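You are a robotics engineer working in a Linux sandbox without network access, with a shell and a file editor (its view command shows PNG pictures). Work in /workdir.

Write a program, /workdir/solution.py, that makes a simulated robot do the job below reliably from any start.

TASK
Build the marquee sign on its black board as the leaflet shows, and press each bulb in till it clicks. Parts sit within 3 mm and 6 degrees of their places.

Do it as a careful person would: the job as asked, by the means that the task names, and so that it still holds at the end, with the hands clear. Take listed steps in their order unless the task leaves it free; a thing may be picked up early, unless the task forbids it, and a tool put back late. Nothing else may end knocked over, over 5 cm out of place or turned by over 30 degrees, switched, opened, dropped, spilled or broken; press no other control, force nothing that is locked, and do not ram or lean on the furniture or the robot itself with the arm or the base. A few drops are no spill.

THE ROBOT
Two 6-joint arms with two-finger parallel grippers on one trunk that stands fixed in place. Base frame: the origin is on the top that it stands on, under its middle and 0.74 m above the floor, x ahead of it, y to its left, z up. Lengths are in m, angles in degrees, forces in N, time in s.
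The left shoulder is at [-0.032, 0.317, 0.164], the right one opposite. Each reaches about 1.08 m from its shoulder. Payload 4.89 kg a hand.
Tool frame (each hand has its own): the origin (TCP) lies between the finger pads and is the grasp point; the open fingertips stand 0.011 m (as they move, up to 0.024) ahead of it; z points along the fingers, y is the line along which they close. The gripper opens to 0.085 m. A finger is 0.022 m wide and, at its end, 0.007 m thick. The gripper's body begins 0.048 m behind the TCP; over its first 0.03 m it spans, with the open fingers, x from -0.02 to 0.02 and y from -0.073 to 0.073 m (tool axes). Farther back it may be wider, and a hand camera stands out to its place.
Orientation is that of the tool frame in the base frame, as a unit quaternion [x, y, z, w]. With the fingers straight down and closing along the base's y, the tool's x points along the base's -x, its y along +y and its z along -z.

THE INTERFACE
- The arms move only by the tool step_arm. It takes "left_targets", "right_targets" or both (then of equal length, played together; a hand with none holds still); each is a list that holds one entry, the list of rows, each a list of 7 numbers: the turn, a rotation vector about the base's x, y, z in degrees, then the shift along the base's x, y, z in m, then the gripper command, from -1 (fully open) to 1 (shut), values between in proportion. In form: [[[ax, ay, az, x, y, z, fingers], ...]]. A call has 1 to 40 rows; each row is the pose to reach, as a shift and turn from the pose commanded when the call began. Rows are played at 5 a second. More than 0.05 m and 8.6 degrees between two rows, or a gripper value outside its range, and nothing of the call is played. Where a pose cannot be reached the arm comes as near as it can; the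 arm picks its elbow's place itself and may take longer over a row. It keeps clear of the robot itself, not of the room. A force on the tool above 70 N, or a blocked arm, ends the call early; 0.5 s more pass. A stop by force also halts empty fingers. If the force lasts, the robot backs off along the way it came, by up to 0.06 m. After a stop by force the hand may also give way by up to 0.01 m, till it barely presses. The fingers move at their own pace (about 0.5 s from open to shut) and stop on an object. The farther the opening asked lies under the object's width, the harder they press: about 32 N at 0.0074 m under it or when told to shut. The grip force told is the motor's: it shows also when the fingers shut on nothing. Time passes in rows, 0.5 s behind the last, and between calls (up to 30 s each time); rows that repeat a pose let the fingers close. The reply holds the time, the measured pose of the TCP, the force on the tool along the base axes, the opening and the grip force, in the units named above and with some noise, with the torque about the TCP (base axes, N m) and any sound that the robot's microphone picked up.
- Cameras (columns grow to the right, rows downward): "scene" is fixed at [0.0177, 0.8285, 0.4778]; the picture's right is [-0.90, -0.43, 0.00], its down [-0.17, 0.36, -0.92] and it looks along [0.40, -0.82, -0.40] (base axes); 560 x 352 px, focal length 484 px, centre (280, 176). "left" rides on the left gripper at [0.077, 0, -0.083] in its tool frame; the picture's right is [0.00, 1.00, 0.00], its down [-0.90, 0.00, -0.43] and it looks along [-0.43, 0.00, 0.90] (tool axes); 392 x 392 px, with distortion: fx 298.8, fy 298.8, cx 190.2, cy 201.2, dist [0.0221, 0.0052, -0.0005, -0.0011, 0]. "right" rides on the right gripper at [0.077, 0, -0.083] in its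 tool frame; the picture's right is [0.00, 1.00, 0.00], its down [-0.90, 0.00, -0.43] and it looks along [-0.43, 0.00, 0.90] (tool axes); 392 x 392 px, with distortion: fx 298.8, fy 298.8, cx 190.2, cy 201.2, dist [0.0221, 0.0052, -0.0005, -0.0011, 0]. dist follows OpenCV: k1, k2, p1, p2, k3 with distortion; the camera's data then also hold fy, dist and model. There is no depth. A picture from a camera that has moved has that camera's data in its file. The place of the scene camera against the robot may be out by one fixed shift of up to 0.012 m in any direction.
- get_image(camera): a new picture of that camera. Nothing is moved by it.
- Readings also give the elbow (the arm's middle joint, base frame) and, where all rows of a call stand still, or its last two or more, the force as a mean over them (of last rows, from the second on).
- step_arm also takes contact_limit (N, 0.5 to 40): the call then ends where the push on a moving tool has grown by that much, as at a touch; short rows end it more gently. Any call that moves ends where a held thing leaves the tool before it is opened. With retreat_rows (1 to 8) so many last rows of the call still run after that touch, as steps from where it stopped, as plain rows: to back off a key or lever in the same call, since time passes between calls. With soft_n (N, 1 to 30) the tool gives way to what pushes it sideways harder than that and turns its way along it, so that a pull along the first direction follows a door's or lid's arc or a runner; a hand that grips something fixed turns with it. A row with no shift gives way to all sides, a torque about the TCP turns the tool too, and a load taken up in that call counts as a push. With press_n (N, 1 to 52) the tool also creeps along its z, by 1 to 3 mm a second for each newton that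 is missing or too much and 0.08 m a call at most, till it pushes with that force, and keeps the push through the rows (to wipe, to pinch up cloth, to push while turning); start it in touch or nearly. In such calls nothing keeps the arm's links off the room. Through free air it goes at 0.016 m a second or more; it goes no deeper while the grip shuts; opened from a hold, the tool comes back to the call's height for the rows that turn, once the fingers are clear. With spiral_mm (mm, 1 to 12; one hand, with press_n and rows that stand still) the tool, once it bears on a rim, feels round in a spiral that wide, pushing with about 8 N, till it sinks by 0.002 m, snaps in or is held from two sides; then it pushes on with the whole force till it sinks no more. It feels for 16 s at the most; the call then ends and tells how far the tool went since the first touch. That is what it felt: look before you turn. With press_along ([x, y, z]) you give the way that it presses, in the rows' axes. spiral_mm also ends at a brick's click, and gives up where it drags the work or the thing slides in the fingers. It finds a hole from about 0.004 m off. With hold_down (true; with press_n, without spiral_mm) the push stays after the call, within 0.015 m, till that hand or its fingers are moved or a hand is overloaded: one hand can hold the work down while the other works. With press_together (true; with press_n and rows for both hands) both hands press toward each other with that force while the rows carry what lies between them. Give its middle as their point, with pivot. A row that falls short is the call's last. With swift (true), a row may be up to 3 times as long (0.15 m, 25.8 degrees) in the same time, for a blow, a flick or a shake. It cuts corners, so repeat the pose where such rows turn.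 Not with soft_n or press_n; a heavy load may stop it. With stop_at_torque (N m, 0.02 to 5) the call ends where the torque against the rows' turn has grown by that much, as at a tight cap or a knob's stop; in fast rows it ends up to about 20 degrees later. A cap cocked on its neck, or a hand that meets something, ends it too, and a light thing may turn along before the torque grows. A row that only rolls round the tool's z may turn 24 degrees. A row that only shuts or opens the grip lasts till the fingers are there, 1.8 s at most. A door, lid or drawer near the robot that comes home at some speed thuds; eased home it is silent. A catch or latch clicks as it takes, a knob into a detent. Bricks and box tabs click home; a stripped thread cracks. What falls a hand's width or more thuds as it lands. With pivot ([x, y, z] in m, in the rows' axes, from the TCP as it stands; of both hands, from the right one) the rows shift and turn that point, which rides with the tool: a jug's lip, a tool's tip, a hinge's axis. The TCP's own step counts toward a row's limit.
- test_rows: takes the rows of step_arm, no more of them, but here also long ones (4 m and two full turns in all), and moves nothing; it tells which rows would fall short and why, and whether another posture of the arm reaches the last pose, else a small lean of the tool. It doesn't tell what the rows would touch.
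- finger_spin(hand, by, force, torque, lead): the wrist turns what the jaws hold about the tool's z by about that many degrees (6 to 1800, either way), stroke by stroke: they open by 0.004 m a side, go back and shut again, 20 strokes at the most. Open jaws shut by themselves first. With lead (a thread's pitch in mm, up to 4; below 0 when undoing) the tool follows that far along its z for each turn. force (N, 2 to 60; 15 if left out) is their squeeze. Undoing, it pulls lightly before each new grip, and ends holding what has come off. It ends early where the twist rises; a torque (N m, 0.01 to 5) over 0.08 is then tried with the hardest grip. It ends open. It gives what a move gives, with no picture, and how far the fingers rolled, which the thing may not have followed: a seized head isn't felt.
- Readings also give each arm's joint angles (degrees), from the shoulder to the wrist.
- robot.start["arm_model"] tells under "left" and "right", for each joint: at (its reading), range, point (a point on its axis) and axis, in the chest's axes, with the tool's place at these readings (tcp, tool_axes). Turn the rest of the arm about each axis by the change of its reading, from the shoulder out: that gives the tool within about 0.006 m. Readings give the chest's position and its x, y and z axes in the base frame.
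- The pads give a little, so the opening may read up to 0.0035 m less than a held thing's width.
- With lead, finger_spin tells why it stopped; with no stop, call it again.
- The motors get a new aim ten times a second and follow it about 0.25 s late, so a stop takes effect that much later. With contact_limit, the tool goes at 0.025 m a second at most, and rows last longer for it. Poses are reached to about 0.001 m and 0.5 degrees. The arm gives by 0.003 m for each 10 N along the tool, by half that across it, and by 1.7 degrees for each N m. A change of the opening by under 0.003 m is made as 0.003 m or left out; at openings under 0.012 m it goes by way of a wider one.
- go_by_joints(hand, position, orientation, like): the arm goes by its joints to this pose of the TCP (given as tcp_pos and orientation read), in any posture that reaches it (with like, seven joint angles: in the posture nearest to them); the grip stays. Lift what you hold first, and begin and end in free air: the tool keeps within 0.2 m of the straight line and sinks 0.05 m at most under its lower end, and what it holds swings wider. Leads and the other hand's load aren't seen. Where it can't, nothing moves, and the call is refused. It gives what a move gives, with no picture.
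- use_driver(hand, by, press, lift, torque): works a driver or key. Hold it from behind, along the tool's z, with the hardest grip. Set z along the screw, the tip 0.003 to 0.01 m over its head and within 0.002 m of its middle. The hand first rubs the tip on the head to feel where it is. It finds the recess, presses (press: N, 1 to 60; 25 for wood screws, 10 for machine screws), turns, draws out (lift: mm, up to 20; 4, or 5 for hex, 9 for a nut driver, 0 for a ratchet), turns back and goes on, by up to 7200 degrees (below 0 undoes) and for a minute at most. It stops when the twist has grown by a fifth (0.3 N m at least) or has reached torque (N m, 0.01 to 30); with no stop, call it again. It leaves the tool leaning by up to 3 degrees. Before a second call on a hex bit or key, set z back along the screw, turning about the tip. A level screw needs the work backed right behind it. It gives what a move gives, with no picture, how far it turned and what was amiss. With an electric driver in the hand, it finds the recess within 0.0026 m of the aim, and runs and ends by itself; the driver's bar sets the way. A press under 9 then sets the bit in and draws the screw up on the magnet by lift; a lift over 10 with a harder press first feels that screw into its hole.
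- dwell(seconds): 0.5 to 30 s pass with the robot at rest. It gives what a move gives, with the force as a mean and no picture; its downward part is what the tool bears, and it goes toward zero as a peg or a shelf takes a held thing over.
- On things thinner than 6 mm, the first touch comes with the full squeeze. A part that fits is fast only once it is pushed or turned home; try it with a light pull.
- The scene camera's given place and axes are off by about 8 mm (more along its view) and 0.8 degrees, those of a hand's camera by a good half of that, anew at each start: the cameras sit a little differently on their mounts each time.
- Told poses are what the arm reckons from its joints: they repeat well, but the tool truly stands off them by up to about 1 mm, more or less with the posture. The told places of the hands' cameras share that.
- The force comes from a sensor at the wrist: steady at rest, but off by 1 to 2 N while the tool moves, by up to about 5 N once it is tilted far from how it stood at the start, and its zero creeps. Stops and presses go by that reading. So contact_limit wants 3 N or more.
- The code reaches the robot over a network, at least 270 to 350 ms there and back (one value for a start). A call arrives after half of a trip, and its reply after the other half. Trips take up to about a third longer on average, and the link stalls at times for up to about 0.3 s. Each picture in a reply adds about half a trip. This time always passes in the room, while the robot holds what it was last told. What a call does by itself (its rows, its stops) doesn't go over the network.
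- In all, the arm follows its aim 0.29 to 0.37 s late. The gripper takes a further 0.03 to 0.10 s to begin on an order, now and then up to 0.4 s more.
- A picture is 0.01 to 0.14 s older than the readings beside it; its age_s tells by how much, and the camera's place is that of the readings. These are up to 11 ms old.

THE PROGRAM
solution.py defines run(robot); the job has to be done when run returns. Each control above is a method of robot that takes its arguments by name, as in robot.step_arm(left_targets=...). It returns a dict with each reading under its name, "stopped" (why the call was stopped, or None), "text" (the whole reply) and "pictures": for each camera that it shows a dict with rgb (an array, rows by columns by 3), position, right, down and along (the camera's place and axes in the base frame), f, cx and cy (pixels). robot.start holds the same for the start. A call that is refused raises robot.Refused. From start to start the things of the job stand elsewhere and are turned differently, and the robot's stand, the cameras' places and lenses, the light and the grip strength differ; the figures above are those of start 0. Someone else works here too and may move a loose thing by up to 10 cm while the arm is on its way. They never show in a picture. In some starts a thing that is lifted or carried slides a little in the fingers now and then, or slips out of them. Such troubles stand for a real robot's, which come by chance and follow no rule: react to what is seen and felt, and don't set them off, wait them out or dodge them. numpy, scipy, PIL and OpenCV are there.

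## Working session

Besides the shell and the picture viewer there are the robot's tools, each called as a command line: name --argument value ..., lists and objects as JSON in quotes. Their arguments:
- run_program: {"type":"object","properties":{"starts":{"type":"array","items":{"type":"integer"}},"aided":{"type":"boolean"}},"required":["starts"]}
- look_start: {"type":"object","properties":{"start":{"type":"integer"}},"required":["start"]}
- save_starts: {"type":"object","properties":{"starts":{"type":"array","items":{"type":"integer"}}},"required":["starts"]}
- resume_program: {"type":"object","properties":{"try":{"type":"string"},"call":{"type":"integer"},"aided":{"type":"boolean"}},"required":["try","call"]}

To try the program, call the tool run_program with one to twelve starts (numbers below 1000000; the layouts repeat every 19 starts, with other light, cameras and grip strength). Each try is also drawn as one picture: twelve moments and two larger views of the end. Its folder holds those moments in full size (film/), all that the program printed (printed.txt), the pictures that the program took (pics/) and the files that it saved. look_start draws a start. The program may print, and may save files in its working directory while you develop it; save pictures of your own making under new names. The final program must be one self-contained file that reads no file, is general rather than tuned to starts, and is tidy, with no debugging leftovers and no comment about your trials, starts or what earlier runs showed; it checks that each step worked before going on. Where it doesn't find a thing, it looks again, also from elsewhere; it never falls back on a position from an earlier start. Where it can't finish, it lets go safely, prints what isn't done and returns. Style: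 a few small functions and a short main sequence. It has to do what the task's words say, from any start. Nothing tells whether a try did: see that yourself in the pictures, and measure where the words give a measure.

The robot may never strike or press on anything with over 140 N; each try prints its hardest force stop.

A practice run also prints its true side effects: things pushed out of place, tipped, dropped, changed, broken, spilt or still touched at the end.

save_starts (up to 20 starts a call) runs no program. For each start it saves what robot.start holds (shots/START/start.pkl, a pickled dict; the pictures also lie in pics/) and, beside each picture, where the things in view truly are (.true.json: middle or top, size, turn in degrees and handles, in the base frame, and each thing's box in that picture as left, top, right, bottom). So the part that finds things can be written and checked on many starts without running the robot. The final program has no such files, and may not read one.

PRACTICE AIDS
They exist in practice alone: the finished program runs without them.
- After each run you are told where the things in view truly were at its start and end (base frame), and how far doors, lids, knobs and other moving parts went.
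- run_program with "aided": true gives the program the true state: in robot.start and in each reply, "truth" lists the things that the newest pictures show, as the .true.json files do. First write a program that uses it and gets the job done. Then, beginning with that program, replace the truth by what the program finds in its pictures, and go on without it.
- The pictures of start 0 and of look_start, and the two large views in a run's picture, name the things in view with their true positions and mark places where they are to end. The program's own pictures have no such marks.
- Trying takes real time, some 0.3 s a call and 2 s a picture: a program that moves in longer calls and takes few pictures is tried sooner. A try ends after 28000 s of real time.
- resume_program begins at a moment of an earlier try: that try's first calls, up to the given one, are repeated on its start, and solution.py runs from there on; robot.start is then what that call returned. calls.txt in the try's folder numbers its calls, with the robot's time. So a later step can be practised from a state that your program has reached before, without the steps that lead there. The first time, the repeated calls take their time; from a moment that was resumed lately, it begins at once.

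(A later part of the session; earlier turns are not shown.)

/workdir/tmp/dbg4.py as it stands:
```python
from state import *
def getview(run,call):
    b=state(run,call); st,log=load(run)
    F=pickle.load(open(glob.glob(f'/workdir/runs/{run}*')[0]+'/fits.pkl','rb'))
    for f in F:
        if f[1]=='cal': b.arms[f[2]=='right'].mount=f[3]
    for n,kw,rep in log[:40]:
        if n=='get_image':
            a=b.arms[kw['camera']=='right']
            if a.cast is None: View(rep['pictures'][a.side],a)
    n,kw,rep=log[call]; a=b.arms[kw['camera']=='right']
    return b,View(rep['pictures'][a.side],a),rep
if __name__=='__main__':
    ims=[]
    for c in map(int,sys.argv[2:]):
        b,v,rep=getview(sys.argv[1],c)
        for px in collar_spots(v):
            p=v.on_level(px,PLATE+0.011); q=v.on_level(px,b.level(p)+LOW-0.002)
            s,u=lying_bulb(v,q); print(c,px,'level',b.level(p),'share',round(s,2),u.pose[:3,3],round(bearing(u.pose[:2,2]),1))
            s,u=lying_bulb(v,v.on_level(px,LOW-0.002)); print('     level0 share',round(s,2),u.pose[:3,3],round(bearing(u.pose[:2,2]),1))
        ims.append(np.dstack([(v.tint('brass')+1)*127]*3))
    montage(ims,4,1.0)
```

run_program --starts '[119,120,121,122,123,124,125,126,127,128]' --aided false

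```text
start 119: the program ran to its end; ended at 1069 s after 368 calls; force stops 0; side effects: none; picture: runs/021_start119/film.png
truly, at the start (base frame, m): marquee board middle [0.269, 0.092, 0.019], turned 164.0 degrees; marquee letter middle [0.396, 0.324, 0.021], turned -89.0 degrees; marquee letter middle [0.242, 0.322, 0.021], turned -89.0 degrees; marquee letter middle [0.442, 0.511, 0.018], turned -119.0 degrees; globe bulb middle [0.264, -0.176, 0.027], turned -90.0 degrees; globe bulb middle [0.211, -0.146, 0.011], turned 126.0 degrees; globe bulb middle [0.264, -0.292, 0.027], turned -90.0 degrees; globe bulb middle [0.259, -0.119, 0.011], turned -174.0 degrees; globe bulb middle [0.322, -0.234, 0.027], turned -90.0 degrees; globe bulb middle [0.322, -0.292, 0.027], turned -90.0 degrees; globe bulb middle [0.488, -0.182, 0.011], turned -11.0 degrees; globe bulb middle [0.483, -0.272, 0.011], turned 170.0 degrees; globe bulb middle [0.38, -0.292, 0.027], turned -90.0 degrees; globe bulb middle [0.464, -0.08, 0.011], turned 1.0 degrees; globe bulb middle [0.368, -0.124, 0.011], turned 87.0 degrees; globe bulb middle [0.496, -0.305, 0.011], turned -21.0 degrees
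truly, at the end (base frame, m): marquee board middle [0.269, 0.092, 0.019], turned 164.0 degrees; marquee letter middle [0.375, 0.061, 0.026], turned 164.0 degrees; marquee letter middle [0.269, 0.092, 0.026], turned 164.0 degrees; marquee letter middle [0.164, 0.123, 0.026], turned 164.0 degrees; globe bulb middle [0.394, 0.007, 0.046], turned -85.0 degrees; globe bulb middle [0.237, 0.102, 0.046], turned -169.0 degrees; globe bulb middle [0.42, 0.098, 0.046], turned -48.0 degrees; globe bulb middle [0.283, 0.139, 0.046], turned -152.0 degrees; globe bulb middle [0.335, 0.045, 0.046], turned -50.0 degrees; globe bulb middle [0.302, 0.083, 0.046], turned -70.0 degrees; globe bulb middle [0.35, 0.097, 0.046], turned -21.0 degrees; globe bulb middle [0.256, 0.046, 0.046], turned 116.0 degrees; globe bulb middle [0.196, 0.114, 0.046], turned 163.0 degrees; marquee parts board middle [0.317, 0.386, 0.006], turned -89.0 degrees; marquee fittings board middle [0.35, -0.235, 0.009], turned -90.0 degrees
[110] Trouble: the bulb did not click.
[365] The sign is built.
cpu 146 calls 368 pics 92

start 120: the program ran to its end; ended at 1165 s after 402 calls; force stops 0; side effects: none; picture: runs/021_start120/film.png
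truly, at the start (base frame, m): marquee board middle [0.3, 0.044, 0.019], turned 167.0 degrees; marquee letter middle [0.399, 0.342, 0.021], turned 94.0 degrees; marquee letter middle [0.422, 0.5, 0.021], turned -84.0 degrees; globe bulb middle [0.228, -0.115, 0.011], turned 92.0 degrees; globe bulb middle [0.288, -0.117, 0.011], turned 45.0 degrees; globe bulb middle [0.264, -0.292, 0.027], turned -90.0 degrees; globe bulb middle [0.322, -0.176, 0.027], turned -90.0 degrees; globe bulb middle [0.322, -0.234, 0.027], turned -90.0 degrees; globe bulb middle [0.21, -0.35, 0.011], turned 87.0 degrees; globe bulb middle [0.481, -0.286, 0.011], turned 165.0 degrees; globe bulb middle [0.438, -0.118, 0.011], turned -99.0 degrees; globe bulb middle [0.349, -0.364, 0.011], turned 142.0 degrees; globe bulb middle [0.534, -0.2, 0.011], turned -53.0 degrees; globe bulb middle [0.347, -0.122, 0.011], turned 58.0 degrees; globe bulb middle [0.483, -0.328, 0.011], turned 13.0 degrees; marquee leaflet middle [0.606, 0.096, 0.133], turned -91.0 degrees
truly, at the end (base frame, m): marquee board middle [0.301, 0.044, 0.019], turned 167.0 degrees; marquee letter middle [0.408, 0.019, 0.026], turned 167.0 degrees; marquee letter middle [0.301, 0.044, 0.026], turned -13.0 degrees; marquee letter middle [0.193, 0.068, 0.026], turned -12.0 degrees; globe bulb middle [0.451, 0.058, 0.046], turned -45.0 degrees; globe bulb middle [0.369, 0.001, 0.046], turned -69.0 degrees; globe bulb middle [0.43, -0.033, 0.046], turned -61.0 degrees; globe bulb middle [0.381, 0.053, 0.046], turned 137.0 degrees; globe bulb middle [0.161, 0.076, 0.046], turned -90.0 degrees; globe bulb middle [0.29, -0.003, 0.046], turned 152.0 degrees; globe bulb middle [0.333, 0.037, 0.046], turned -164.0 degrees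; globe bulb middle [0.311, 0.092, 0.046], turned 18.0 degrees; globe bulb middle [0.268, 0.052, 0.046], turned 132.0 degrees; marquee parts board middle [0.305, 0.406, 0.006], turned -78.0 degrees; marquee fittings board middle [0.351, -0.234, 0.009], turned -90.0 degrees
[400] The sign is built.
cpu 176 calls 402 pics 96

start 121: the program ran to its end; ended at 1092 s after 383 calls; force stops 0; side effects: none; picture: runs/021_start121/film.png
truly, at the start (base frame, m): marquee board middle [0.277, 0.043, 0.019], turned -5.0 degrees; marquee letter middle [0.421, 0.295, 0.021], turned -92.0 degrees; marquee letter middle [0.227, 0.298, 0.021], turned -116.0 degrees; marquee letter middle [0.372, 0.443, 0.021], turned 112.0 degrees; globe bulb middle [0.596, -0.27, 0.011], turned 17.0 degrees; globe bulb middle [0.264, -0.284, 0.027], turned -90.0 degrees; globe bulb middle [0.264, -0.342, 0.027], turned -90.0 degrees; globe bulb middle [0.322, -0.226, 0.027], turned -90.0 degrees; globe bulb middle [0.214, -0.191, 0.011], turned 130.0 degrees; globe bulb middle [0.322, -0.342, 0.027], turned -90.0 degrees; globe bulb middle [0.484, -0.219, 0.011], turned -179.0 degrees; globe bulb middle [0.415, -0.131, 0.011], turned -47.0 degrees; globe bulb middle [0.316, -0.431, 0.011], turned 92.0 degrees; globe bulb middle [0.475, -0.154, 0.011], turned 118.0 degrees; globe bulb middle [0.438, -0.284, 0.027], turned -90.0 degrees; globe bulb middle [0.438, -0.342, 0.027], turned -90.0 degrees
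truly, at the end (base frame, m): marquee board middle [0.277, 0.043, 0.019], turned -6.0 degrees; marquee letter middle [0.277, 0.043, 0.026], turned -6.0 degrees; marquee letter middle [0.387, 0.032, 0.026], turned 174.0 degrees; globe bulb middle [0.391, 0.081, 0.046], turned 157.0 degrees; globe bulb middle [0.198, 0.024, 0.046], turned -82.0 degrees; globe bulb middle [0.139, 0.104, 0.046], turned -44.0 degrees; globe bulb middle [0.13, 0.01, 0.046], turned 80.0 degrees; globe bulb middle [0.42, 0.029, 0.046], turned 141.0 degrees; globe bulb middle [0.244, 0.047, 0.046], turned -75.0 degrees; globe bulb middle [0.382, -0.016, 0.046], turned 176.0 degrees; globe bulb middle [0.31, 0.04, 0.046], turned -171.0 degrees; globe bulb middle [0.273, -0.005, 0.046], turned 170.0 degrees; globe bulb middle [0.353, 0.036, 0.046], turned 84.0 degrees; globe bulb middle [0.282, 0.092, 0.046], turned -34.0 degrees; marquee parts board middle [0.346, 0.361, 0.006], turned -92.0 degrees; marquee fittings board middle [0.35, -0.285, 0.009], turned -90.0 degrees
[33] Trouble: the orange letter has slipped out of the fingers.
[309] Trouble: the bulb did not click.
[348] Trouble: there is no room for the fingers round the bulb.
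[381] The sign is built.
cpu 134 calls 383 pics 98

start 122: the program ran to its end; ended at 832 s after 308 calls; force stops 0; side effects: none; picture: runs/021_start122/film.png
truly, at the start (base frame, m): marquee board middle [0.35, 0.07, 0.019], turned -90.0 degrees; marquee letter middle [0.414, 0.336, 0.021], turned -88.0 degrees; marquee letter middle [0.26, 0.331, 0.021], turned -88.0 degrees; marquee letter middle [0.361, 0.516, 0.021], turned 72.0 degrees; globe bulb middle [0.49, -0.106, 0.011], turned -123.0 degrees; globe bulb middle [0.264, -0.234, 0.027], turned -90.0 degrees; globe bulb middle [0.264, -0.292, 0.027], turned -90.0 degrees; globe bulb middle [0.439, -0.175, 0.027], turned -103.0 degrees; globe bulb middle [0.322, -0.234, 0.027], turned -90.0 degrees; globe bulb middle [0.264, -0.375, 0.011], turned 73.0 degrees; globe bulb middle [0.492, -0.244, 0.011], turned -153.0 degrees; globe bulb middle [0.38, -0.292, 0.027], turned -90.0 degrees; globe bulb middle [0.438, -0.234, 0.027], turned -90.0 degrees; globe bulb middle [0.438, -0.292, 0.027], turned -90.0 degrees; marquee leaflet middle [0.618, 0.042, 0.133], turned -92.0 degrees
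truly, at the end (base frame, m): marquee board middle [0.35, 0.07, 0.019], turned -90.0 degrees; marquee letter middle [0.351, 0.18, 0.026], turned -90.0 degrees; marquee letter middle [0.35, 0.07, 0.026], turned 90.0 degrees; marquee letter middle [0.35, -0.04, 0.026], turned 90.0 degrees; globe bulb middle [0.35, -0.006, 0.046], turned 165.0 degrees; globe bulb middle [0.397, 0.214, 0.047], turned -3.0 degrees; globe bulb middle [0.399, 0.07, 0.046], turned -76.0 degrees; globe bulb middle [0.35, 0.037, 0.046], turned 180.0 degrees; globe bulb middle [0.399, -0.04, 0.046], turned -177.0 degrees; globe bulb middle [0.302, -0.04, 0.046], turned -74.0 degrees; globe bulb middle [0.35, -0.073, 0.046], turned 39.0 degrees; marquee parts board middle [0.335, 0.396, 0.006], turned -88.0 degrees; marquee fittings board middle [0.35, -0.234, 0.009], turned -90.0 degrees
[306] The sign is built.
cpu 97 calls 308 pics 81

start 123: the program ran to its end; ended at 1176 s after 417 calls; force stops 0; side effects: none; picture: runs/021_start123/film.png
truly, at the start (base frame, m): marquee board middle [0.27, 0.131, 0.019], turned 13.0 degrees; marquee letter middle [0.406, 0.392, 0.021], turned -82.0 degrees; marquee letter middle [0.231, 0.404, 0.021], turned 142.0 degrees; marquee letter middle [0.417, 0.568, 0.021], turned -78.0 degrees; globe bulb middle [0.304, -0.066, 0.011], turned 86.0 degrees; globe bulb middle [0.264, -0.184, 0.027], turned -90.0 degrees; globe bulb middle [0.207, -0.279, 0.011], turned 53.0 degrees; globe bulb middle [0.355, -0.071, 0.011], turned 40.0 degrees; globe bulb middle [0.322, -0.184, 0.027], turned -90.0 degrees; globe bulb middle [0.475, -0.291, 0.011], turned 83.0 degrees; globe bulb middle [0.473, -0.045, 0.011], turned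 23.0 degrees; globe bulb middle [0.214, -0.102, 0.011], turned 161.0 degrees; globe bulb middle [0.32, -0.287, 0.011], turned 93.0 degrees; globe bulb middle [0.438, -0.126, 0.027], turned -90.0 degrees; globe bulb middle [0.523, -0.206, 0.011], turned -20.0 degrees; globe bulb middle [0.438, -0.242, 0.027], turned -90.0 degrees
truly, at the end (base frame, m): marquee board middle [0.264, 0.124, 0.019], turned 12.0 degrees; marquee letter middle [0.157, 0.102, 0.026], turned 12.0 degrees; marquee letter middle [0.264, 0.125, 0.026], turned -168.0 degrees; marquee letter middle [0.372, 0.147, 0.026], turned 12.0 degrees; globe bulb middle [0.297, 0.131, 0.046], turned 89.0 degrees; globe bulb middle [0.114, 0.141, 0.046], turned -68.0 degrees; globe bulb middle [0.381, 0.099, 0.046], turned 117.0 degrees; globe bulb middle [0.362, 0.194, 0.046], turned 117.0 degrees; globe bulb middle [0.184, 0.135, 0.046], turned -49.0 degrees; globe bulb middle [0.273, 0.076, 0.047], turned 79.0 degrees; globe bulb middle [0.254, 0.172, 0.046], turned 163.0 degrees; globe bulb middle [0.405, 0.153, 0.046], turned -139.0 degrees; globe bulb middle [0.339, 0.14, 0.047], turned 87.0 degrees; globe bulb middle [0.195, 0.082, 0.046], turned -88.0 degrees; globe bulb middle [0.231, 0.117, 0.046], turned 41.0 degrees; globe bulb middle [0.133, 0.049, 0.046], turned -128.0 degrees
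[57] Trouble: the purple letter is no longer where it was.
[189] Trouble: the bulb did not click.
[390] Trouble: the board is no longer where it was.
[415] The sign is built.
cpu 161 calls 417 pics 104

start 124: the program ran to its end; ended at 980 s after 340 calls; force stops 0; side effects: none; picture: runs/021_start124/film.png
truly, at the start (base frame, m): marquee board middle [0.35, 0.07, 0.019], turned -90.0 degrees; marquee letter middle [0.406, 0.35, 0.021], turned -89.0 degrees; marquee letter middle [0.238, 0.318, 0.021], turned 91.0 degrees; marquee letter middle [0.461, 0.529, 0.018], turned 74.0 degrees; globe bulb middle [0.491, -0.16, 0.011], turned -26.0 degrees; globe bulb middle [0.284, -0.126, 0.011], turned 67.0 degrees; globe bulb middle [0.264, -0.292, 0.027], turned -90.0 degrees; globe bulb middle [0.367, -0.129, 0.011], turned -131.0 degrees; globe bulb middle [0.322, -0.234, 0.027], turned -90.0 degrees; globe bulb middle [0.298, -0.376, 0.011], turned 98.0 degrees; globe bulb middle [0.38, -0.176, 0.027], turned -90.0 degrees; globe bulb middle [0.38, -0.234, 0.027], turned -90.0 degrees; globe bulb middle [0.38, -0.292, 0.027], turned -90.0 degrees; globe bulb middle [0.461, -0.122, 0.011], turned 150.0 degrees; globe bulb middle [0.525, -0.253, 0.011], turned -35.0 degrees; globe bulb middle [0.438, -0.292, 0.027], turned -90.0 degrees
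truly, at the end (base frame, m): marquee board middle [0.35, 0.07, 0.019], turned -90.0 degrees; marquee letter middle [0.351, 0.18, 0.026], turned -90.0 degrees; marquee letter middle [0.35, 0.07, 0.026], turned -90.0 degrees; marquee letter middle [0.35, -0.04, 0.026], turned 90.0 degrees; globe bulb middle [0.399, -0.04, 0.046], turned 109.0 degrees; globe bulb middle [0.302, -0.04, 0.046], turned 106.0 degrees; globe bulb middle [0.397, 0.213, 0.046], turned -20.0 degrees; globe bulb middle [0.35, -0.073, 0.046], turned -116.0 degrees; globe bulb middle [0.323, 0.147, 0.046], turned -29.0 degrees; globe bulb middle [0.35, 0.037, 0.046], turned 180.0 degrees; globe bulb middle [0.377, 0.146, 0.046], turned -35.0 degrees; globe bulb middle [0.303, 0.214, 0.046], turned -35.0 degrees; globe bulb middle [0.399, 0.07, 0.046], turned -18.0 degrees; globe bulb middle [0.35, -0.007, 0.046], turned -179.0 degrees; globe bulb middle [0.302, 0.07, 0.046], turned -12.0 degrees; globe bulb middle [0.35, 0.104, 0.046], turned -19.0 degrees
[337] The sign is built.
cpu 128 calls 340 pics 86

start 125: the program ran to its end; ended at 1049 s after 349 calls; force stops 0; side effects: none; picture: runs/021_start125/film.png
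truly, at the start (base frame, m): marquee board middle [0.35, 0.02, 0.019], turned -90.0 degrees; marquee letter middle [0.426, 0.275, 0.021], turned -91.0 degrees; marquee letter middle [0.221, 0.348, 0.021], turned 8.0 degrees; marquee letter middle [0.402, 0.427, 0.021], turned -139.0 degrees; globe bulb middle [0.236, -0.142, 0.011], turned -66.0 degrees; globe bulb middle [0.264, -0.284, 0.027], turned -90.0 degrees; globe bulb middle [0.264, -0.342, 0.027], turned -90.0 degrees; globe bulb middle [0.322, -0.226, 0.027], turned -90.0 degrees; globe bulb middle [0.322, -0.284, 0.027], turned -90.0 degrees; globe bulb middle [0.322, -0.342, 0.027], turned -90.0 degrees; globe bulb middle [0.275, -0.176, 0.011], turned 84.0 degrees; globe bulb middle [0.513, -0.249, 0.011], turned 157.0 degrees; globe bulb middle [0.302, -0.415, 0.011], turned -139.0 degrees; globe bulb middle [0.46, -0.147, 0.011], turned 76.0 degrees; globe bulb middle [0.236, -0.184, 0.011], turned -89.0 degrees; globe bulb middle [0.438, -0.342, 0.027], turned -90.0 degrees
truly, at the end (base frame, m): marquee board middle [0.35, 0.02, 0.019], turned -90.0 degrees; marquee letter middle [0.35, 0.13, 0.026], turned -90.0 degrees; marquee letter middle [0.35, 0.02, 0.026], turned -90.0 degrees; marquee letter middle [0.35, -0.09, 0.026], turned -90.0 degrees; globe bulb middle [0.302, 0.02, 0.046], turned -91.0 degrees; globe bulb middle [0.397, 0.164, 0.046], turned -32.0 degrees; globe bulb middle [0.35, 0.054, 0.046], turned -76.0 degrees; globe bulb middle [0.399, 0.02, 0.046], turned -70.0 degrees; globe bulb middle [0.323, 0.097, 0.046], turned -69.0 degrees; globe bulb middle [0.303, 0.164, 0.046], turned -9.0 degrees; globe bulb middle [0.302, -0.09, 0.046], turned 40.0 degrees; globe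 bulb middle [0.35, -0.056, 0.046], turned 180.0 degrees; globe bulb middle [0.35, -0.123, 0.046], turned -162.0 degrees; globe bulb middle [0.399, -0.09, 0.046], turned 63.0 degrees; globe bulb middle [0.35, -0.013, 0.046], turned -90.0 degrees; globe bulb middle [0.377, 0.097, 0.046], turned -5.0 degrees
[347] The sign is built.
cpu 261 calls 349 pics 88

start 126: the program ran to its end; ended at 989 s after 366 calls; force stops 1, the hardest at 70 N; side effects: none; picture: runs/021_start126/film.png
truly, at the start (base frame, m): marquee board middle [0.276, 0.069, 0.019], turned 11.0 degrees; marquee letter middle [0.412, 0.269, 0.021], turned -94.0 degrees; marquee letter middle [0.162, 0.28, 0.017], turned -163.0 degrees; marquee letter middle [0.476, 0.416, 0.021], turned -154.0 degrees; globe bulb middle [0.264, -0.284, 0.027], turned -90.0 degrees; globe bulb middle [0.264, -0.342, 0.027], turned -90.0 degrees; globe bulb middle [0.29, -0.416, 0.011], turned 152.0 degrees; globe bulb middle [0.446, -0.154, 0.011], turned 176.0 degrees; globe bulb middle [0.429, -0.407, 0.011], turned -135.0 degrees; globe bulb middle [0.438, -0.226, 0.027], turned -90.0 degrees; globe bulb middle [0.438, -0.284, 0.027], turned -90.0 degrees; globe bulb middle [0.438, -0.342, 0.027], turned -90.0 degrees; marquee leaflet middle [0.622, 0.004, 0.133], turned -90.0 degrees
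truly, at the end (base frame, m): marquee board middle [0.276, 0.069, 0.019], turned 11.0 degrees; marquee letter middle [0.168, 0.048, 0.026], turned 11.0 degrees; marquee letter middle [0.385, 0.089, 0.026], turned -169.0 degrees; globe bulb middle [0.144, -0.004, 0.046], turned -125.0 degrees; globe bulb middle [0.375, 0.137, 0.046], turned -170.0 degrees; marquee parts board middle [0.339, 0.336, 0.006], turned -94.0 degrees; marquee fittings board middle [0.351, -0.284, 0.009], turned -90.0 degrees
[82] Trouble: the green letter has slipped out of the fingers.
[364] The sign is built.
cpu 111 calls 366 pics 96

start 127: the program ran to its end; ended at 1101 s after 379 calls; force stops 0; side effects: none; picture: runs/021_start127/film.png
truly, at the start (base frame, m): marquee board middle [0.261, -0.013, 0.019], turned 21.0 degrees; marquee letter middle [0.419, 0.235, 0.021], turned -89.0 degrees; marquee letter middle [0.201, 0.238, 0.021], turned 144.0 degrees; marquee letter middle [0.441, 0.423, 0.019], turned -153.0 degrees; globe bulb middle [0.264, -0.276, 0.027], turned -90.0 degrees; globe bulb middle [0.38, -0.276, 0.027], turned 120.0 degrees; globe bulb middle [0.264, -0.392, 0.027], turned -90.0 degrees; globe bulb middle [0.41, -0.44, 0.011], turned 105.0 degrees; globe bulb middle [0.489, -0.355, 0.011], turned -175.0 degrees; globe bulb middle [0.342, -0.196, 0.011], turned 19.0 degrees; globe bulb middle [0.306, -0.45, 0.011], turned -119.0 degrees; globe bulb middle [0.428, -0.214, 0.011], turned 62.0 degrees; globe bulb middle [0.297, -0.191, 0.011], turned 82.0 degrees; globe bulb middle [0.564, -0.379, 0.011], turned 114.0 degrees; marquee leaflet middle [0.6, -0.07, 0.133], turned -93.0 degrees; marquee fittings board middle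 [0.351, -0.334, 0.009], turned -90.0 degrees
truly, at the end (base frame, m): marquee board middle [0.261, -0.013, 0.019], turned 21.0 degrees; marquee letter middle [0.159, -0.053, 0.026], turned 21.0 degrees; marquee letter middle [0.261, -0.013, 0.026], turned -159.0 degrees; marquee letter middle [0.364, 0.028, 0.026], turned -159.0 degrees; globe bulb middle [0.18, -0.016, 0.046], turned -85.0 degrees; globe bulb middle [0.145, -0.109, 0.046], turned 166.0 degrees; globe bulb middle [0.11, -0.022, 0.046], turned 120.0 degrees; globe bulb middle [0.243, 0.032, 0.046], turned 139.0 degrees; globe bulb middle [0.292, -0.001, 0.046], turned -161.0 degrees; globe bulb middle [0.23, -0.025, 0.046], turned 171.0 degrees; globe bulb middle [0.279, -0.058, 0.046], turned 170.0 degrees; marquee fittings board middle [0.35, -0.334, 0.009], turned -90.0 degrees; marquee parts board middle [0.341, 0.296, 0.006], turned -89.0 degrees
[152] Trouble: the bulb did not click.
[377] The sign is built.
cpu 139 calls 379 pics 94

start 128: the program ran to its end; ended at 1292 s after 382 calls; force stops 0; side effects: none; picture: runs/021_start128/film.png
truly, at the start (base frame, m): marquee board middle [0.25, -0.045, 0.019], turned -8.0 degrees; marquee letter middle [0.379, 0.19, 0.021], turned -95.0 degrees; marquee letter middle [0.142, 0.236, 0.018], turned -86.0 degrees; globe bulb middle [0.264, -0.334, 0.027], turned -90.0 degrees; globe bulb middle [0.26, -0.443, 0.011], turned -106.0 degrees; globe bulb middle [0.322, -0.334, 0.027], turned -90.0 degrees; globe bulb middle [0.322, -0.392, 0.027], turned -90.0 degrees; globe bulb middle [0.213, -0.213, 0.011], turned 155.0 degrees; globe bulb middle [0.38, -0.334, 0.027], turned -90.0 degrees; globe bulb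 middle [0.38, -0.392, 0.027], turned -90.0 degrees; globe bulb middle [0.221, -0.277, 0.011], turned -7.0 degrees; globe bulb middle [0.438, -0.334, 0.027], turned -90.0 degrees; globe bulb middle [0.438, -0.392, 0.027], turned -90.0 degrees; marquee leaflet middle [0.606, -0.051, 0.133], turned -84.0 degrees; marquee fittings board middle [0.35, -0.335, 0.009], turned -90.0 degrees
truly, at the end (base frame, m): marquee board middle [0.25, -0.045, 0.019], turned -8.0 degrees; marquee letter middle [0.142, -0.029, 0.026], turned -8.0 degrees; marquee letter middle [0.251, -0.045, 0.026], turned -8.0 degrees; marquee letter middle [0.36, -0.061, 0.026], turned 172.0 degrees; globe bulb middle [0.326, -0.056, 0.046], turned 62.0 degrees; globe bulb middle [0.115, 0.022, 0.046], turned -70.0 degrees; globe bulb middle [0.26, -0.443, 0.011], turned -106.0 degrees; globe bulb middle [0.366, -0.013, 0.046], turned 142.0 degrees; globe bulb middle [0.102, -0.071, 0.046], turned -22.0 degrees; globe bulb middle [0.352, -0.109, 0.046], turned 111.0 degrees; marquee fittings board middle [0.35, -0.335, 0.009], turned -90.0 degrees; marquee parts board middle [0.308, 0.259, 0.006], turned -95.0 degrees
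[198] Trouble: there is no room for the fingers round the bulb.
[267] Trouble: there is no room for the fingers round the bulb.
[338] Trouble: no hand can reach the bulb.
[344] Trouble: no hand can reach the bulb.
[350] Trouble: no hand can reach the bulb.
[356] Trouble: no hand can reach the bulb.
[362] Trouble: no hand can reach the bulb.
[368] Trouble: no hand can reach the bulb.
[374] Trouble: no hand can reach the bulb.
[380] Trouble: no hand can reach the bulb.
[380] Not done, as one step failed again and again: 0 letters and 1 bulbs are left.
cpu 398 calls 382 pics 112
```

```bash
cd /workdir && grep -n -B12 -A22 "Trouble" runs/021_start126/trace.txt | cut -c1-190 | head -80; echo ------; grep -n "70\b.*N\|force on" runs/021_start126/trace.txt | cut -c1-200 | head
```

```text
30-[64]    track board share 0.98 n 420 moved [-0.6  0.3 -0. ] [ 0.   0.  -0.1]
31-[69]    track green letter share 1.00 n 191 moved [-1.  -0.8  2.2] [-0.5  1.4  0.4]
32-[69] take green letter left ease 0.0058 w 0.0290 sp 0.012 at [0.4754 0.4155 0.0279] [-154.     1.1   -0.4] known 10
33-[71]    take green letter share 0.90 n 162 moved [-0.2  0.1  0.7] [-0.6  0.3 -0. ]
34-[76]    look_past green letter share 0.85 n 106 moved [ 0.1  0.3 -7.4] [ 0.8 -0.5  0.1]
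35-[76]    look_past board share 0.91 n 35 moved [-0.7 -0.4 -0.4] [ 0.   0.  -0.2]
36-[78]    look_past green letter share 0.86 n 109 moved [-0.3 -0.5  0.2] [ 0.1  0.1 -0. ]
37-[78]    look_past board share 0.97 n 35 moved [-0.7 -0.6 -0.7] [ 0.   0.  -0.2]
38-[80]    look_past green letter share 0.84 n 106 moved [ 0.5  0.3 -0. ] [-0.  -0.2  0.1]
39-[80]    look_past board share 0.80 n 35 moved [-0.7 -0.5 -0.9] [ 0.   0.  -0.1]
40-[81]    stop: stopped in row 12 (left hand): the force on the tool passed its limit at 70 N (the readings are from after the | heard None
41-[82]    press 12 {'soft_n': 3} from 7.3 to 7.5 lateral [-0.1  0.4] gap 0.0 clicked False
42:[82] Trouble: the green letter has slipped out of the fingers.
43-[82] recover 
44-[84]    track board share 1.00 n 604 moved [-0.3 -0.5  0.1] [ 0.  -0.1 -0.2]
45-[86]    track rack share 1.00 n 206 moved [ 0.1 -0.4 -0.2] [ 0. -0.  0.]
46-[89]    track green letter share 0.95 n 191 moved [ 1.7 -0.6 -3.9] [ 0.7 -0.8  0.2]
47-[89]    track board share 0.99 n 373 moved [ 1.1 -0.1  0.1] [ 0.  -0.   0.2]
48-[89] set_bulb 0
49-[91]    track rack share 1.00 n 111 moved [-0.5  0.2  0.1] [ 0.  -0.  -0.1]
50-[91] take bulb right ease 0.0053 w 0.0256 sp 0.012 at [ 0.265  -0.3417  0.0359] [0.2 0.  0. ] known 12
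51-[93]    take bulb share 0.84 n 63 moved [-0.3 -0.  -0.3] [ 0.   0.2 -0. ]
52-[99]    look_past bulb share 0.91 n 55 moved [0.1 0.2 0.4] [ 0.1 -0.1 -0. ]
53-[99]    look_past board share 0.84 n 444 moved [-1.   0.8 -0.3] [-0.1  0.1 -0.1]
54-[101]    look_past bulb share 0.95 n 55 moved [ 0.1 -0.2 -0.3] [-0.   0.2 -0. ]
55-[101]    look_past board share 0.74 n 335 moved [ 0.2 -0.3 -0.4] [-0.   0.2 -0.1]
56-[103]    press 12  from 8.7 to 4.0 lateral [-0.5  0.7] gap 0.0252 clicked False
57-[104]    stop:  | heard snap
58-[104]    press 19  from 4.0 to -0.5 lateral [0.1 0.6] gap 0.0252 clicked True
59-[104] let_go [0.1271 0.089  0.0547] [-49.6  -0.   -0.4] gap 0.0252
60-[106] set_bulb 1
61-[108]    track rack share 1.00 n 121 moved [ 0.5 -0.3 -0. ] [ 0. -0. -0.]
62-[108] take bulb right ease 0.0054 w 0.0256 sp 0.012 at [ 0.2654 -0.284   0.036 ] [0.2 0.  0. ] known 11
63-[110]    take bulb share 0.82 n 63 moved [-0.5 -0.1 -0.6] [-0.2  0.4 -0. ]
64-[115]    look_past bulb share 0.98 n 55 moved [0.4 1.3 0.3] [-0.1  0.   0. ]
------
40:[81]    stop: stopped in row 12 (left hand): the force on the tool passed its limit at 70 N (the readings are from after the | heard None
```

```bash
cd /workdir && awk -F'[][]' '$2>=325 && $2<=352' runs/021_start128/trace.txt | cut -c1-190; cat tmp/state.py tmp/t4.py tmp/see.py
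```

```text
[329]    look_past bulb share 0.95 n 56 moved [-0.7 -1.2 -1.6] [0.1 0.1 0. ]
[329]    look_past board share 0.77 n 146 moved [-1.  -0.3 -0.8] [-0.2 -0.1  0.1]
[331]    look_past bulb share 0.73 n 55 moved [-0.6 -0.1  0. ] [-0.  0. -0.]
[331]    look_past board share 0.69 n 101 moved [ 0.   0.6 -0.7] [-0.1 -0.  -0.2]
[333]    press 12  from 10.4 to 4.8 lateral [-0.1  0.6] gap 0.0252 clicked False
[334]    stop:  | heard snap
[334]    press 19  from 4.8 to -0.0 lateral [-0.1  0.3] gap 0.0252 clicked True
[334] let_go [ 0.3511 -0.1094  0.0546] [22.  -0.5 -0.2] gap 0.0252
[336] set_bulb 11
[338]    track rack share 1.00 n 75 moved [-0.6  0.2  0. ] [-0.  -0.   0.7]
[338] roll_out [ 0.2519 -0.4403  0.0121] [164.  82.  -0.]
[338] Trouble: no hand can reach the bulb.
[338] recover 
[340]    track board share 0.96 n 258 moved [0.9 1.3 0.2] [0.  0.  0.3]
[342]    track rack share 0.99 n 199 moved [ 0.6 -1.  -0.2] [ 0.   0.  -0.1]
[342] set_bulb 11
[344]    track rack share 1.00 n 72 moved [-0.5  0.7 -0. ] [-0.  -0.  -0.1]
[344] roll_out [ 0.2517 -0.4405  0.012 ] [163.5  82.    0. ]
[344] Trouble: no hand can reach the bulb.
[344] recover 
[346]    track board share 0.96 n 281 moved [-0.1 -0.1  0.1] [ 0. -0.  0.]
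[348]    track rack share 0.99 n 206 moved [ 0.4 -1.1 -0.4] [0.  0.  0.1]
[348] set_bulb 11
[350]    track rack share 1.00 n 73 moved [-0.7  1.1 -0. ] [-0.  -0.   0.1]
[350] roll_out [ 0.2517 -0.4406  0.012 ] [163.8  82.    0. ]
[350] Trouble: no hand can reach the bulb.
[350] recover 
[352]    track board share 0.96 n 281 moved [0.1 0.  0.1] [0. 0. 0.]
from rl import *
from job import *
def state(run,call,survey=True):
    st,log=load(run)
    class R: pass
    r=R(); r.start=st; b=Bench(r)
    for n,kw,rep in log[:call]:
        if 'left_tcp_pos' in rep:
            for a in b.arms: a.read(rep)
    if survey:
        S=pickle.load(open(glob.glob(f'/workdir/runs/{run}*')[0]+'/survey.pkl','rb'))
        for p,q in zip((b.board,b.rack,b.leaflet,*b.letters),S['parts']): p.pose=q
        b.bulbs=[Bulb(p) for p in S['bulbs']]
    return b
from dbg4 import *
b,v,rep=getview('019_start109',462); b.bulbs=[]; b.board.filled=set(range(11)); b.mounted=list(b.letters)
for l in b.letters: l.pose=b.board.pose@l.homes[0]
b.spot_bulbs(v); u=b.bulbs[0]; print(len(b.bulbs),u.pose[:3,3],bearing(u.pose[:2,2]))
for a in b.arms: print(a.side,a.pose[:3,3],np.degrees(a.joints).round())
for name,grips in zip('s0123',[slanted_grips(False)]+overhead_grips()):
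  for arm in b.arms:
    n=0;ok=0;best=0
    for poses,width in grips:
        e=ease(b,arm,u,u.pose@poses,width,0.012); n+=(e>0).sum(); best=max(best,e.max())
        ok+=sum(bool(b.ways(arm,u.pose@p@frame(z=-0.045))) for p in poses[e>0])
    print(name,arm.side,n,ok,best)
for arm in b.arms:
    T=np.array([frame(*u.pose[:2,3],z,yaw)@DOWN for z in (0.015,0.06) for yaw in (0,90)])
    print(arm.side,arm.room(T,0.03,b.blocks(but=u)),np.degrees(arm.solve(T,False))[0].round(),[room_between(arm.balls(T),b.other(arm).balls(r[None])[0]).min().round(3) for r in arm.rests and b.other(arm).rests])
print('-----')
arm,o=b.arms
T=np.array([frame(*u.pose[:2,3],0.02,yaw)@DOWN for yaw in (73,253)])
for pan in (-25,0,15,-166):
  for lift in (-8,-30,-50):
    r=o.posture(np.radians([(pan,lift,100,90,0,0)]))[0]
    B=o.balls(r)[0]; out=[]
    for t in T:
        A=arm.balls(np.array([t,raised(t,0.045),raised(t,0.1)])); D=norm(A[:,:,None,:3]-B[None,None,:,:3])-A[:,:,None,3]-B[None,None,:,3]
        k,i,j=np.unravel_index(np.nanargmin(D),D.shape); out.append((round(float(D[k,i,j]),3),int(k),int(i),int(j)))
    print(pan,lift,out)
print(A.shape)
print('=====')
for poses,width in overhead_grips()[1]:
    e=ease(b,arm,u,u.pose@poses,width,0.012)
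    for p in poses[e>0]:
        goal=u.pose@p@frame(z=-0.045); rest=o.rests[-1]; others=o.balls(rest[None])[0]
        print(goal[:3,3],np.degrees(arm.solve(goal[None]))[0].round(),room_between(arm.balls(np.array([goal,raised(goal,-0.05),raised(goal,-0.05)@frame(z=-0.04)])),others),[b.route(*leg) is not None for leg in ((arm,arm.pose,goal,rest,0.05),(o,o.pose,rest,arm.pose))])
for first,last in HEIGHTS:
    across = arm.swing(raised(arm.pose, max(first - arm.pose[2, 3], 0)), raised(goal, max(last - goal[2, 3], 0)))
    way = np.concatenate([line(arm.pose, across[0]), across[1:], line(across[-1], goal)])
    print(first,last,arm.room(across,WIDE,b.blocks()).min().round(3),room_between(arm.balls(way),others).min().round(3))
for first,last in HEIGHTS:
    across = o.swing(raised(o.pose, max(first - o.pose[2, 3], 0)), raised(rest, max(last - rest[2, 3], 0)))
    print(first,last,(o.room(across,WIDE,b.blocks())*1e3).round()[:14])
"""see.py run:call ... -> zoomed pictures with the fitted outlines and the nearest true bulb"""
from state import *
ims=[]
for arg in sys.argv[1:]:
    run,call=arg.split(':'); call=int(call)
    b=state(run,call,survey=False); st,log=load(run)
    F=pickle.load(open(glob.glob(f'/workdir/runs/{run}*')[0]+'/fits.pkl','rb'))
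    n,kw,rep=log[call-1]; a=b.arms[kw['camera']=='right']
    for f in F:
        if f[1]=='cal' and f[2]==a.side: a.mount=f[3]
    v=View(rep['pictures'][a.side],a); S=3; im=cv2.resize(rep['pictures'][a.side]['rgb'],None,fx=S,fy=S,interpolation=cv2.INTER_CUBIC)
    c=(196,196)
    for f in F:
        if f[0]==call and f[2]=='bulb':
            u=Bulb(f[4]); u.upright=u.upright and f[1]=='take'
            for pose,col in ((f[3],(0,0,255)),(f[4],(255,0,0))):
                for e,_ in u.edges((inverse(pose)@v.pose)[:3,3]):
                    for p in v.project(put(pose,e[:,0])): cv2.circle(im,tuple(((p+0.5)*S-0.5).round().astype(int)),1,col,-1)
            c=v.project(put(f[4],np.array([[0,0,-0.01]])))[0]
            mid=put(f[4],np.array([[0,0,-0.0086]]))[0]
            T=[t for t in rep.get('truth') or [] if 'bulb' in t['name']]
            if T:
                t=min(T,key=lambda t:norm(t['centre']-mid)); print(arg,'fit',mid,'axis',f[4][:3,2],'true',t['centre'],t['tilt'],t['yaw'],'share',round(f[5],2))
    x,y=(np.clip(c,65,327)*S).astype(int); ims.append(im[y-195:y+195,x-195:x+195])
montage(ims,min(4,len(ims)),0.85)
```

```bash
cd /workdir/tmp && cat calls.py rl.py dbg4.py | head -80; python3 calls.py 021_start126 72 84 | cut -c1-260
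```

```text
from rl import *
st,log=load(sys.argv[1])
for i in range(int(sys.argv[2]),min(int(sys.argv[3]),len(log))):
    n,kw,rep=log[i]
    if n=='get_image':
        print(i,'pic',kw['camera'], [(t['name'][8:14],t['centre'],t['yaw'],t['tilt']) for t in (rep.get('truth') or []) if len(sys.argv)>4 and sys.argv[4] in t['name']]); continue
    s='left' if 'left_targets' in kw else 'right'; rows=kw.get(s+'_targets',[[[0]*7]])[0]
    print(i,s,len(rows),np.round(rows[-1],4),{k:v for k,v in kw.items() if 'targets' not in k},'->',rep['time'],rep[s+'_tcp_pos'],'F',rep[s+'_contact_force'],'M',rep[s+'_moment'],'gap',rep[s+'_finger_gap'],rep[s+'_grip_force'],rep.get('stopped') or '',rep.get('heard') or '')
"""helpers for reading logs"""
import sys,pickle,time,glob,json; sys.path.insert(0,'/workdir')
import numpy as np, cv2
np.set_printoptions(precision=4,suppress=True,linewidth=170)
def load(run):
    d=glob.glob(f'/workdir/runs/{run}*')[0]
    return pickle.load(open(d+'/log.pkl','rb'))
def pics(log):
    return [(i,kw['camera'],rep['pictures'][kw['camera']]) for i,(n,kw,rep) in enumerate(log) if n=='get_image']
def montage(ims,nc=4,sc=1.0,out='/workdir/tmp/v.png',labels=None):
    ims=[np.ascontiguousarray(cv2.resize(np.clip(i,0,255).astype(np.uint8),None,fx=sc,fy=sc,interpolation=cv2.INTER_AREA if sc<1 else cv2.INTER_CUBIC)) for i in ims]
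    if labels:
        for im,l in zip(ims,labels): cv2.putText(im,str(l),(3,14),0,0.5,(255,0,0),1)
    while len(ims)%nc: ims.append(ims[0]*0)
    cv2.imwrite(out,np.vstack([np.hstack(ims[i:i+nc]) for i in range(0,len(ims),nc)])[:,:,::-1])
if __name__=='__main__':
    st,log=load(sys.argv[1]); P=pics(log); a,b=int(sys.argv[2]),int(sys.argv[3])
    P=P[a:b]; montage([p['rgb'] for _,_,p in P],int(sys.argv[5]),float(sys.argv[4]),labels=[f'{a+k}:c{i}{c[0]}' for k,(i,c,_) in enumerate(P)])
def views(run,lib=None):
    import lib as L
    st,log=load(run)
    class R: pass
    r=R(); r.start=st; b=L.Bench(r); V=[]
    for i,(n,kw,rep) in enumerate(log):
        if n=='get_image':
            a=b.arms[kw['camera']=='right']; r.get_image=lambda camera,rep=rep: rep
            v=b.look(a); v.call=i; v.truth=rep.get('truth'); V.append(v)
        elif 'left_tcp_pos' in rep:
            for a in b.arms: a.read(rep)
    return b,V
def show(n,p):
    from scipy.spatial.transform import Rotation
    print(n,None if p is None else (p[:3,3],Rotation.from_matrix(p[:3,:3]).as_euler('ZYX',degrees=True).round(1)))
def fits(run,b=None):
    F=pickle.load(open(glob.glob(f'/workdir/runs/{run}*')[0]+'/fits.pkl','rb'))
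    for f in F:
        if f[1]=='cal' and b: b.arms[f[2]=='right'].mount=f[3]
    return [f for f in F if f[1]!='cal']
def overlay(view,items,sc=3,gain=None):
    import lib as L
    im=view.rgb*(gain or 170/view.light); im=cv2.resize(np.clip(im,0,255).astype(np.uint8),None,fx=sc,fy=sc,interpolation=cv2.INTER_CUBIC)
    for thing,pose in items:
        pts,nor,pix,plain=L.match_edges(view,thing,pose,2); pr=view.project(L.put(pose,pts)) if len(pts) else []
        for q,f,w in zip(pr,pix,plain):
            ok=w>0.5 and np.linalg.norm(q-f)<0.9
            cv2.circle(im,tuple(np.round(((q+0.5)*sc-0.5)*16).astype(int)),24,(0,255,255) if ok else (255,0,0),-1,cv2.LINE_AA,4)
    return im
from state import *
def getview(run,call):
    b=state(run,call); st,log=load(run)
    F=pickle.load(open(glob.glob(f'/workdir/runs/{run}*')[0]+'/fits.pkl','rb'))
    for f in F:
        if f[1]=='cal': b.arms[f[2]=='right'].mount=f[3]
    for n,kw,rep in log[:40]:
        if n=='get_image':
            a=b.arms[kw['camera']=='right']
            if a.cast is None: View(rep['pictures'][a.side],a)
    n,kw,rep=log[call]; a=b.arms[kw['camera']=='right']
    return b,View(rep['pictures'][a.side],a),rep
if __name__=='__main__':
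    ims=[]
    for c in map(int,sys.argv[2:]):
        b,v,rep=getview(sys.argv[1],c)
        for px in collar_spots(v):
            p=v.on_level(px,PLATE+0.011); q=v.on_level(px,b.level(p)+LOW-0.002)
            s,u=lying_bulb(v,q); print(c,px,'level',b.level(p),'share',round(s,2),u.pose[:3,3],round(bearing(u.pose[:2,2]),1))
            s,u=lying_bulb(v,v.on_level(px,LOW-0.002)); print('     level0 share',round(s,2),u.pose[:3,3],round(bearing(u.pose[:2,2]),1))
        ims.append(np.dstack([(v.tint('brass')+1)*127]*3))
    montage(ims,4,1.0)
72 left 4 [0. 0. 0. 0. 0. 0. 1.] {} -> 213.1 [0.5054, 0.431, 0.0417] F [0.6, -0.2, 0.5] M [0.01, 0.07, -0.01] gap 0.0288 33.9  
73 left 2 [0.   0.   0.   0.   0.   0.03 1.  ] {} -> 214.5 [0.5053, 0.4309, 0.0714] F [0.4, -0.5, 0.0] M [0.07, 0.05, -0.01] gap 0.0288 34.0  
74 left 13 [ -0.1119   0.4736 -15.0366  -0.0874  -0.3339   0.0264   1.    ] {} -> 218.2 [0.4179, 0.0963, 0.0979] F [0.4, 0.2, 0.2] M [-0.03, 0.05, 0.0] gap 0.0288 34.0  
75 pic left []
76 left 4 [-0.9172  0.5022  0.3202  0.0002  0.0006  0.007   1.    ] {} -> 220.7 [0.4181, 0.0969, 0.1048] F [0.5, -0.2, 0.2] M [0.04, 0.04, 0.0] gap 0.0288 34.0  
77 pic left []
78 left 11 [-0.1087  0.019  -0.3743 -0.0004 -0.0005 -0.0238  1.    ] {'contact_limit': 6} -> 224.5 [0.4175, 0.097, 0.0813] F [0.4, -0.4, 0.7] M [0.06, 0.06, 0.0] gap 0.0288 33.7  
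79 pic left []
80 left 13 [-0.213   0.0201  0.1119 -0.0002 -0.0008 -0.0296  1.    ] {'contact_limit': 8} -> 228.6 [0.4182, 0.0958, 0.061] F [-1.4, 1.5, 6.1] M [0.07, 0.11, 0.01] gap 0.0 23.8 stopped in row 12 (left hand): the force on the tool passed its limit at 70 N (the r
81 left 9 [0. 0. 0. 0. 0. 0. 1.] {'press_n': 12, 'press_along': [0, 0, -1], 'soft_n': 3} -> 231.3 [0.4172, 0.0966, 0.0612] F [-2.8, 1.0, 11.2] M [0.12, 0.09, 0.02] gap 0.0 23.5  
82 left 10 [-24.2758  -0.4808 -20.1618  -0.1347   0.0057   0.1777  -1.    ] {} -> 234.6 [0.2819, 0.1018, 0.2343] F [1.2, -0.7, -1.0] M [0.06, 0.19, -0.02] gap 0.0852 0.0  
83 pic left []
```

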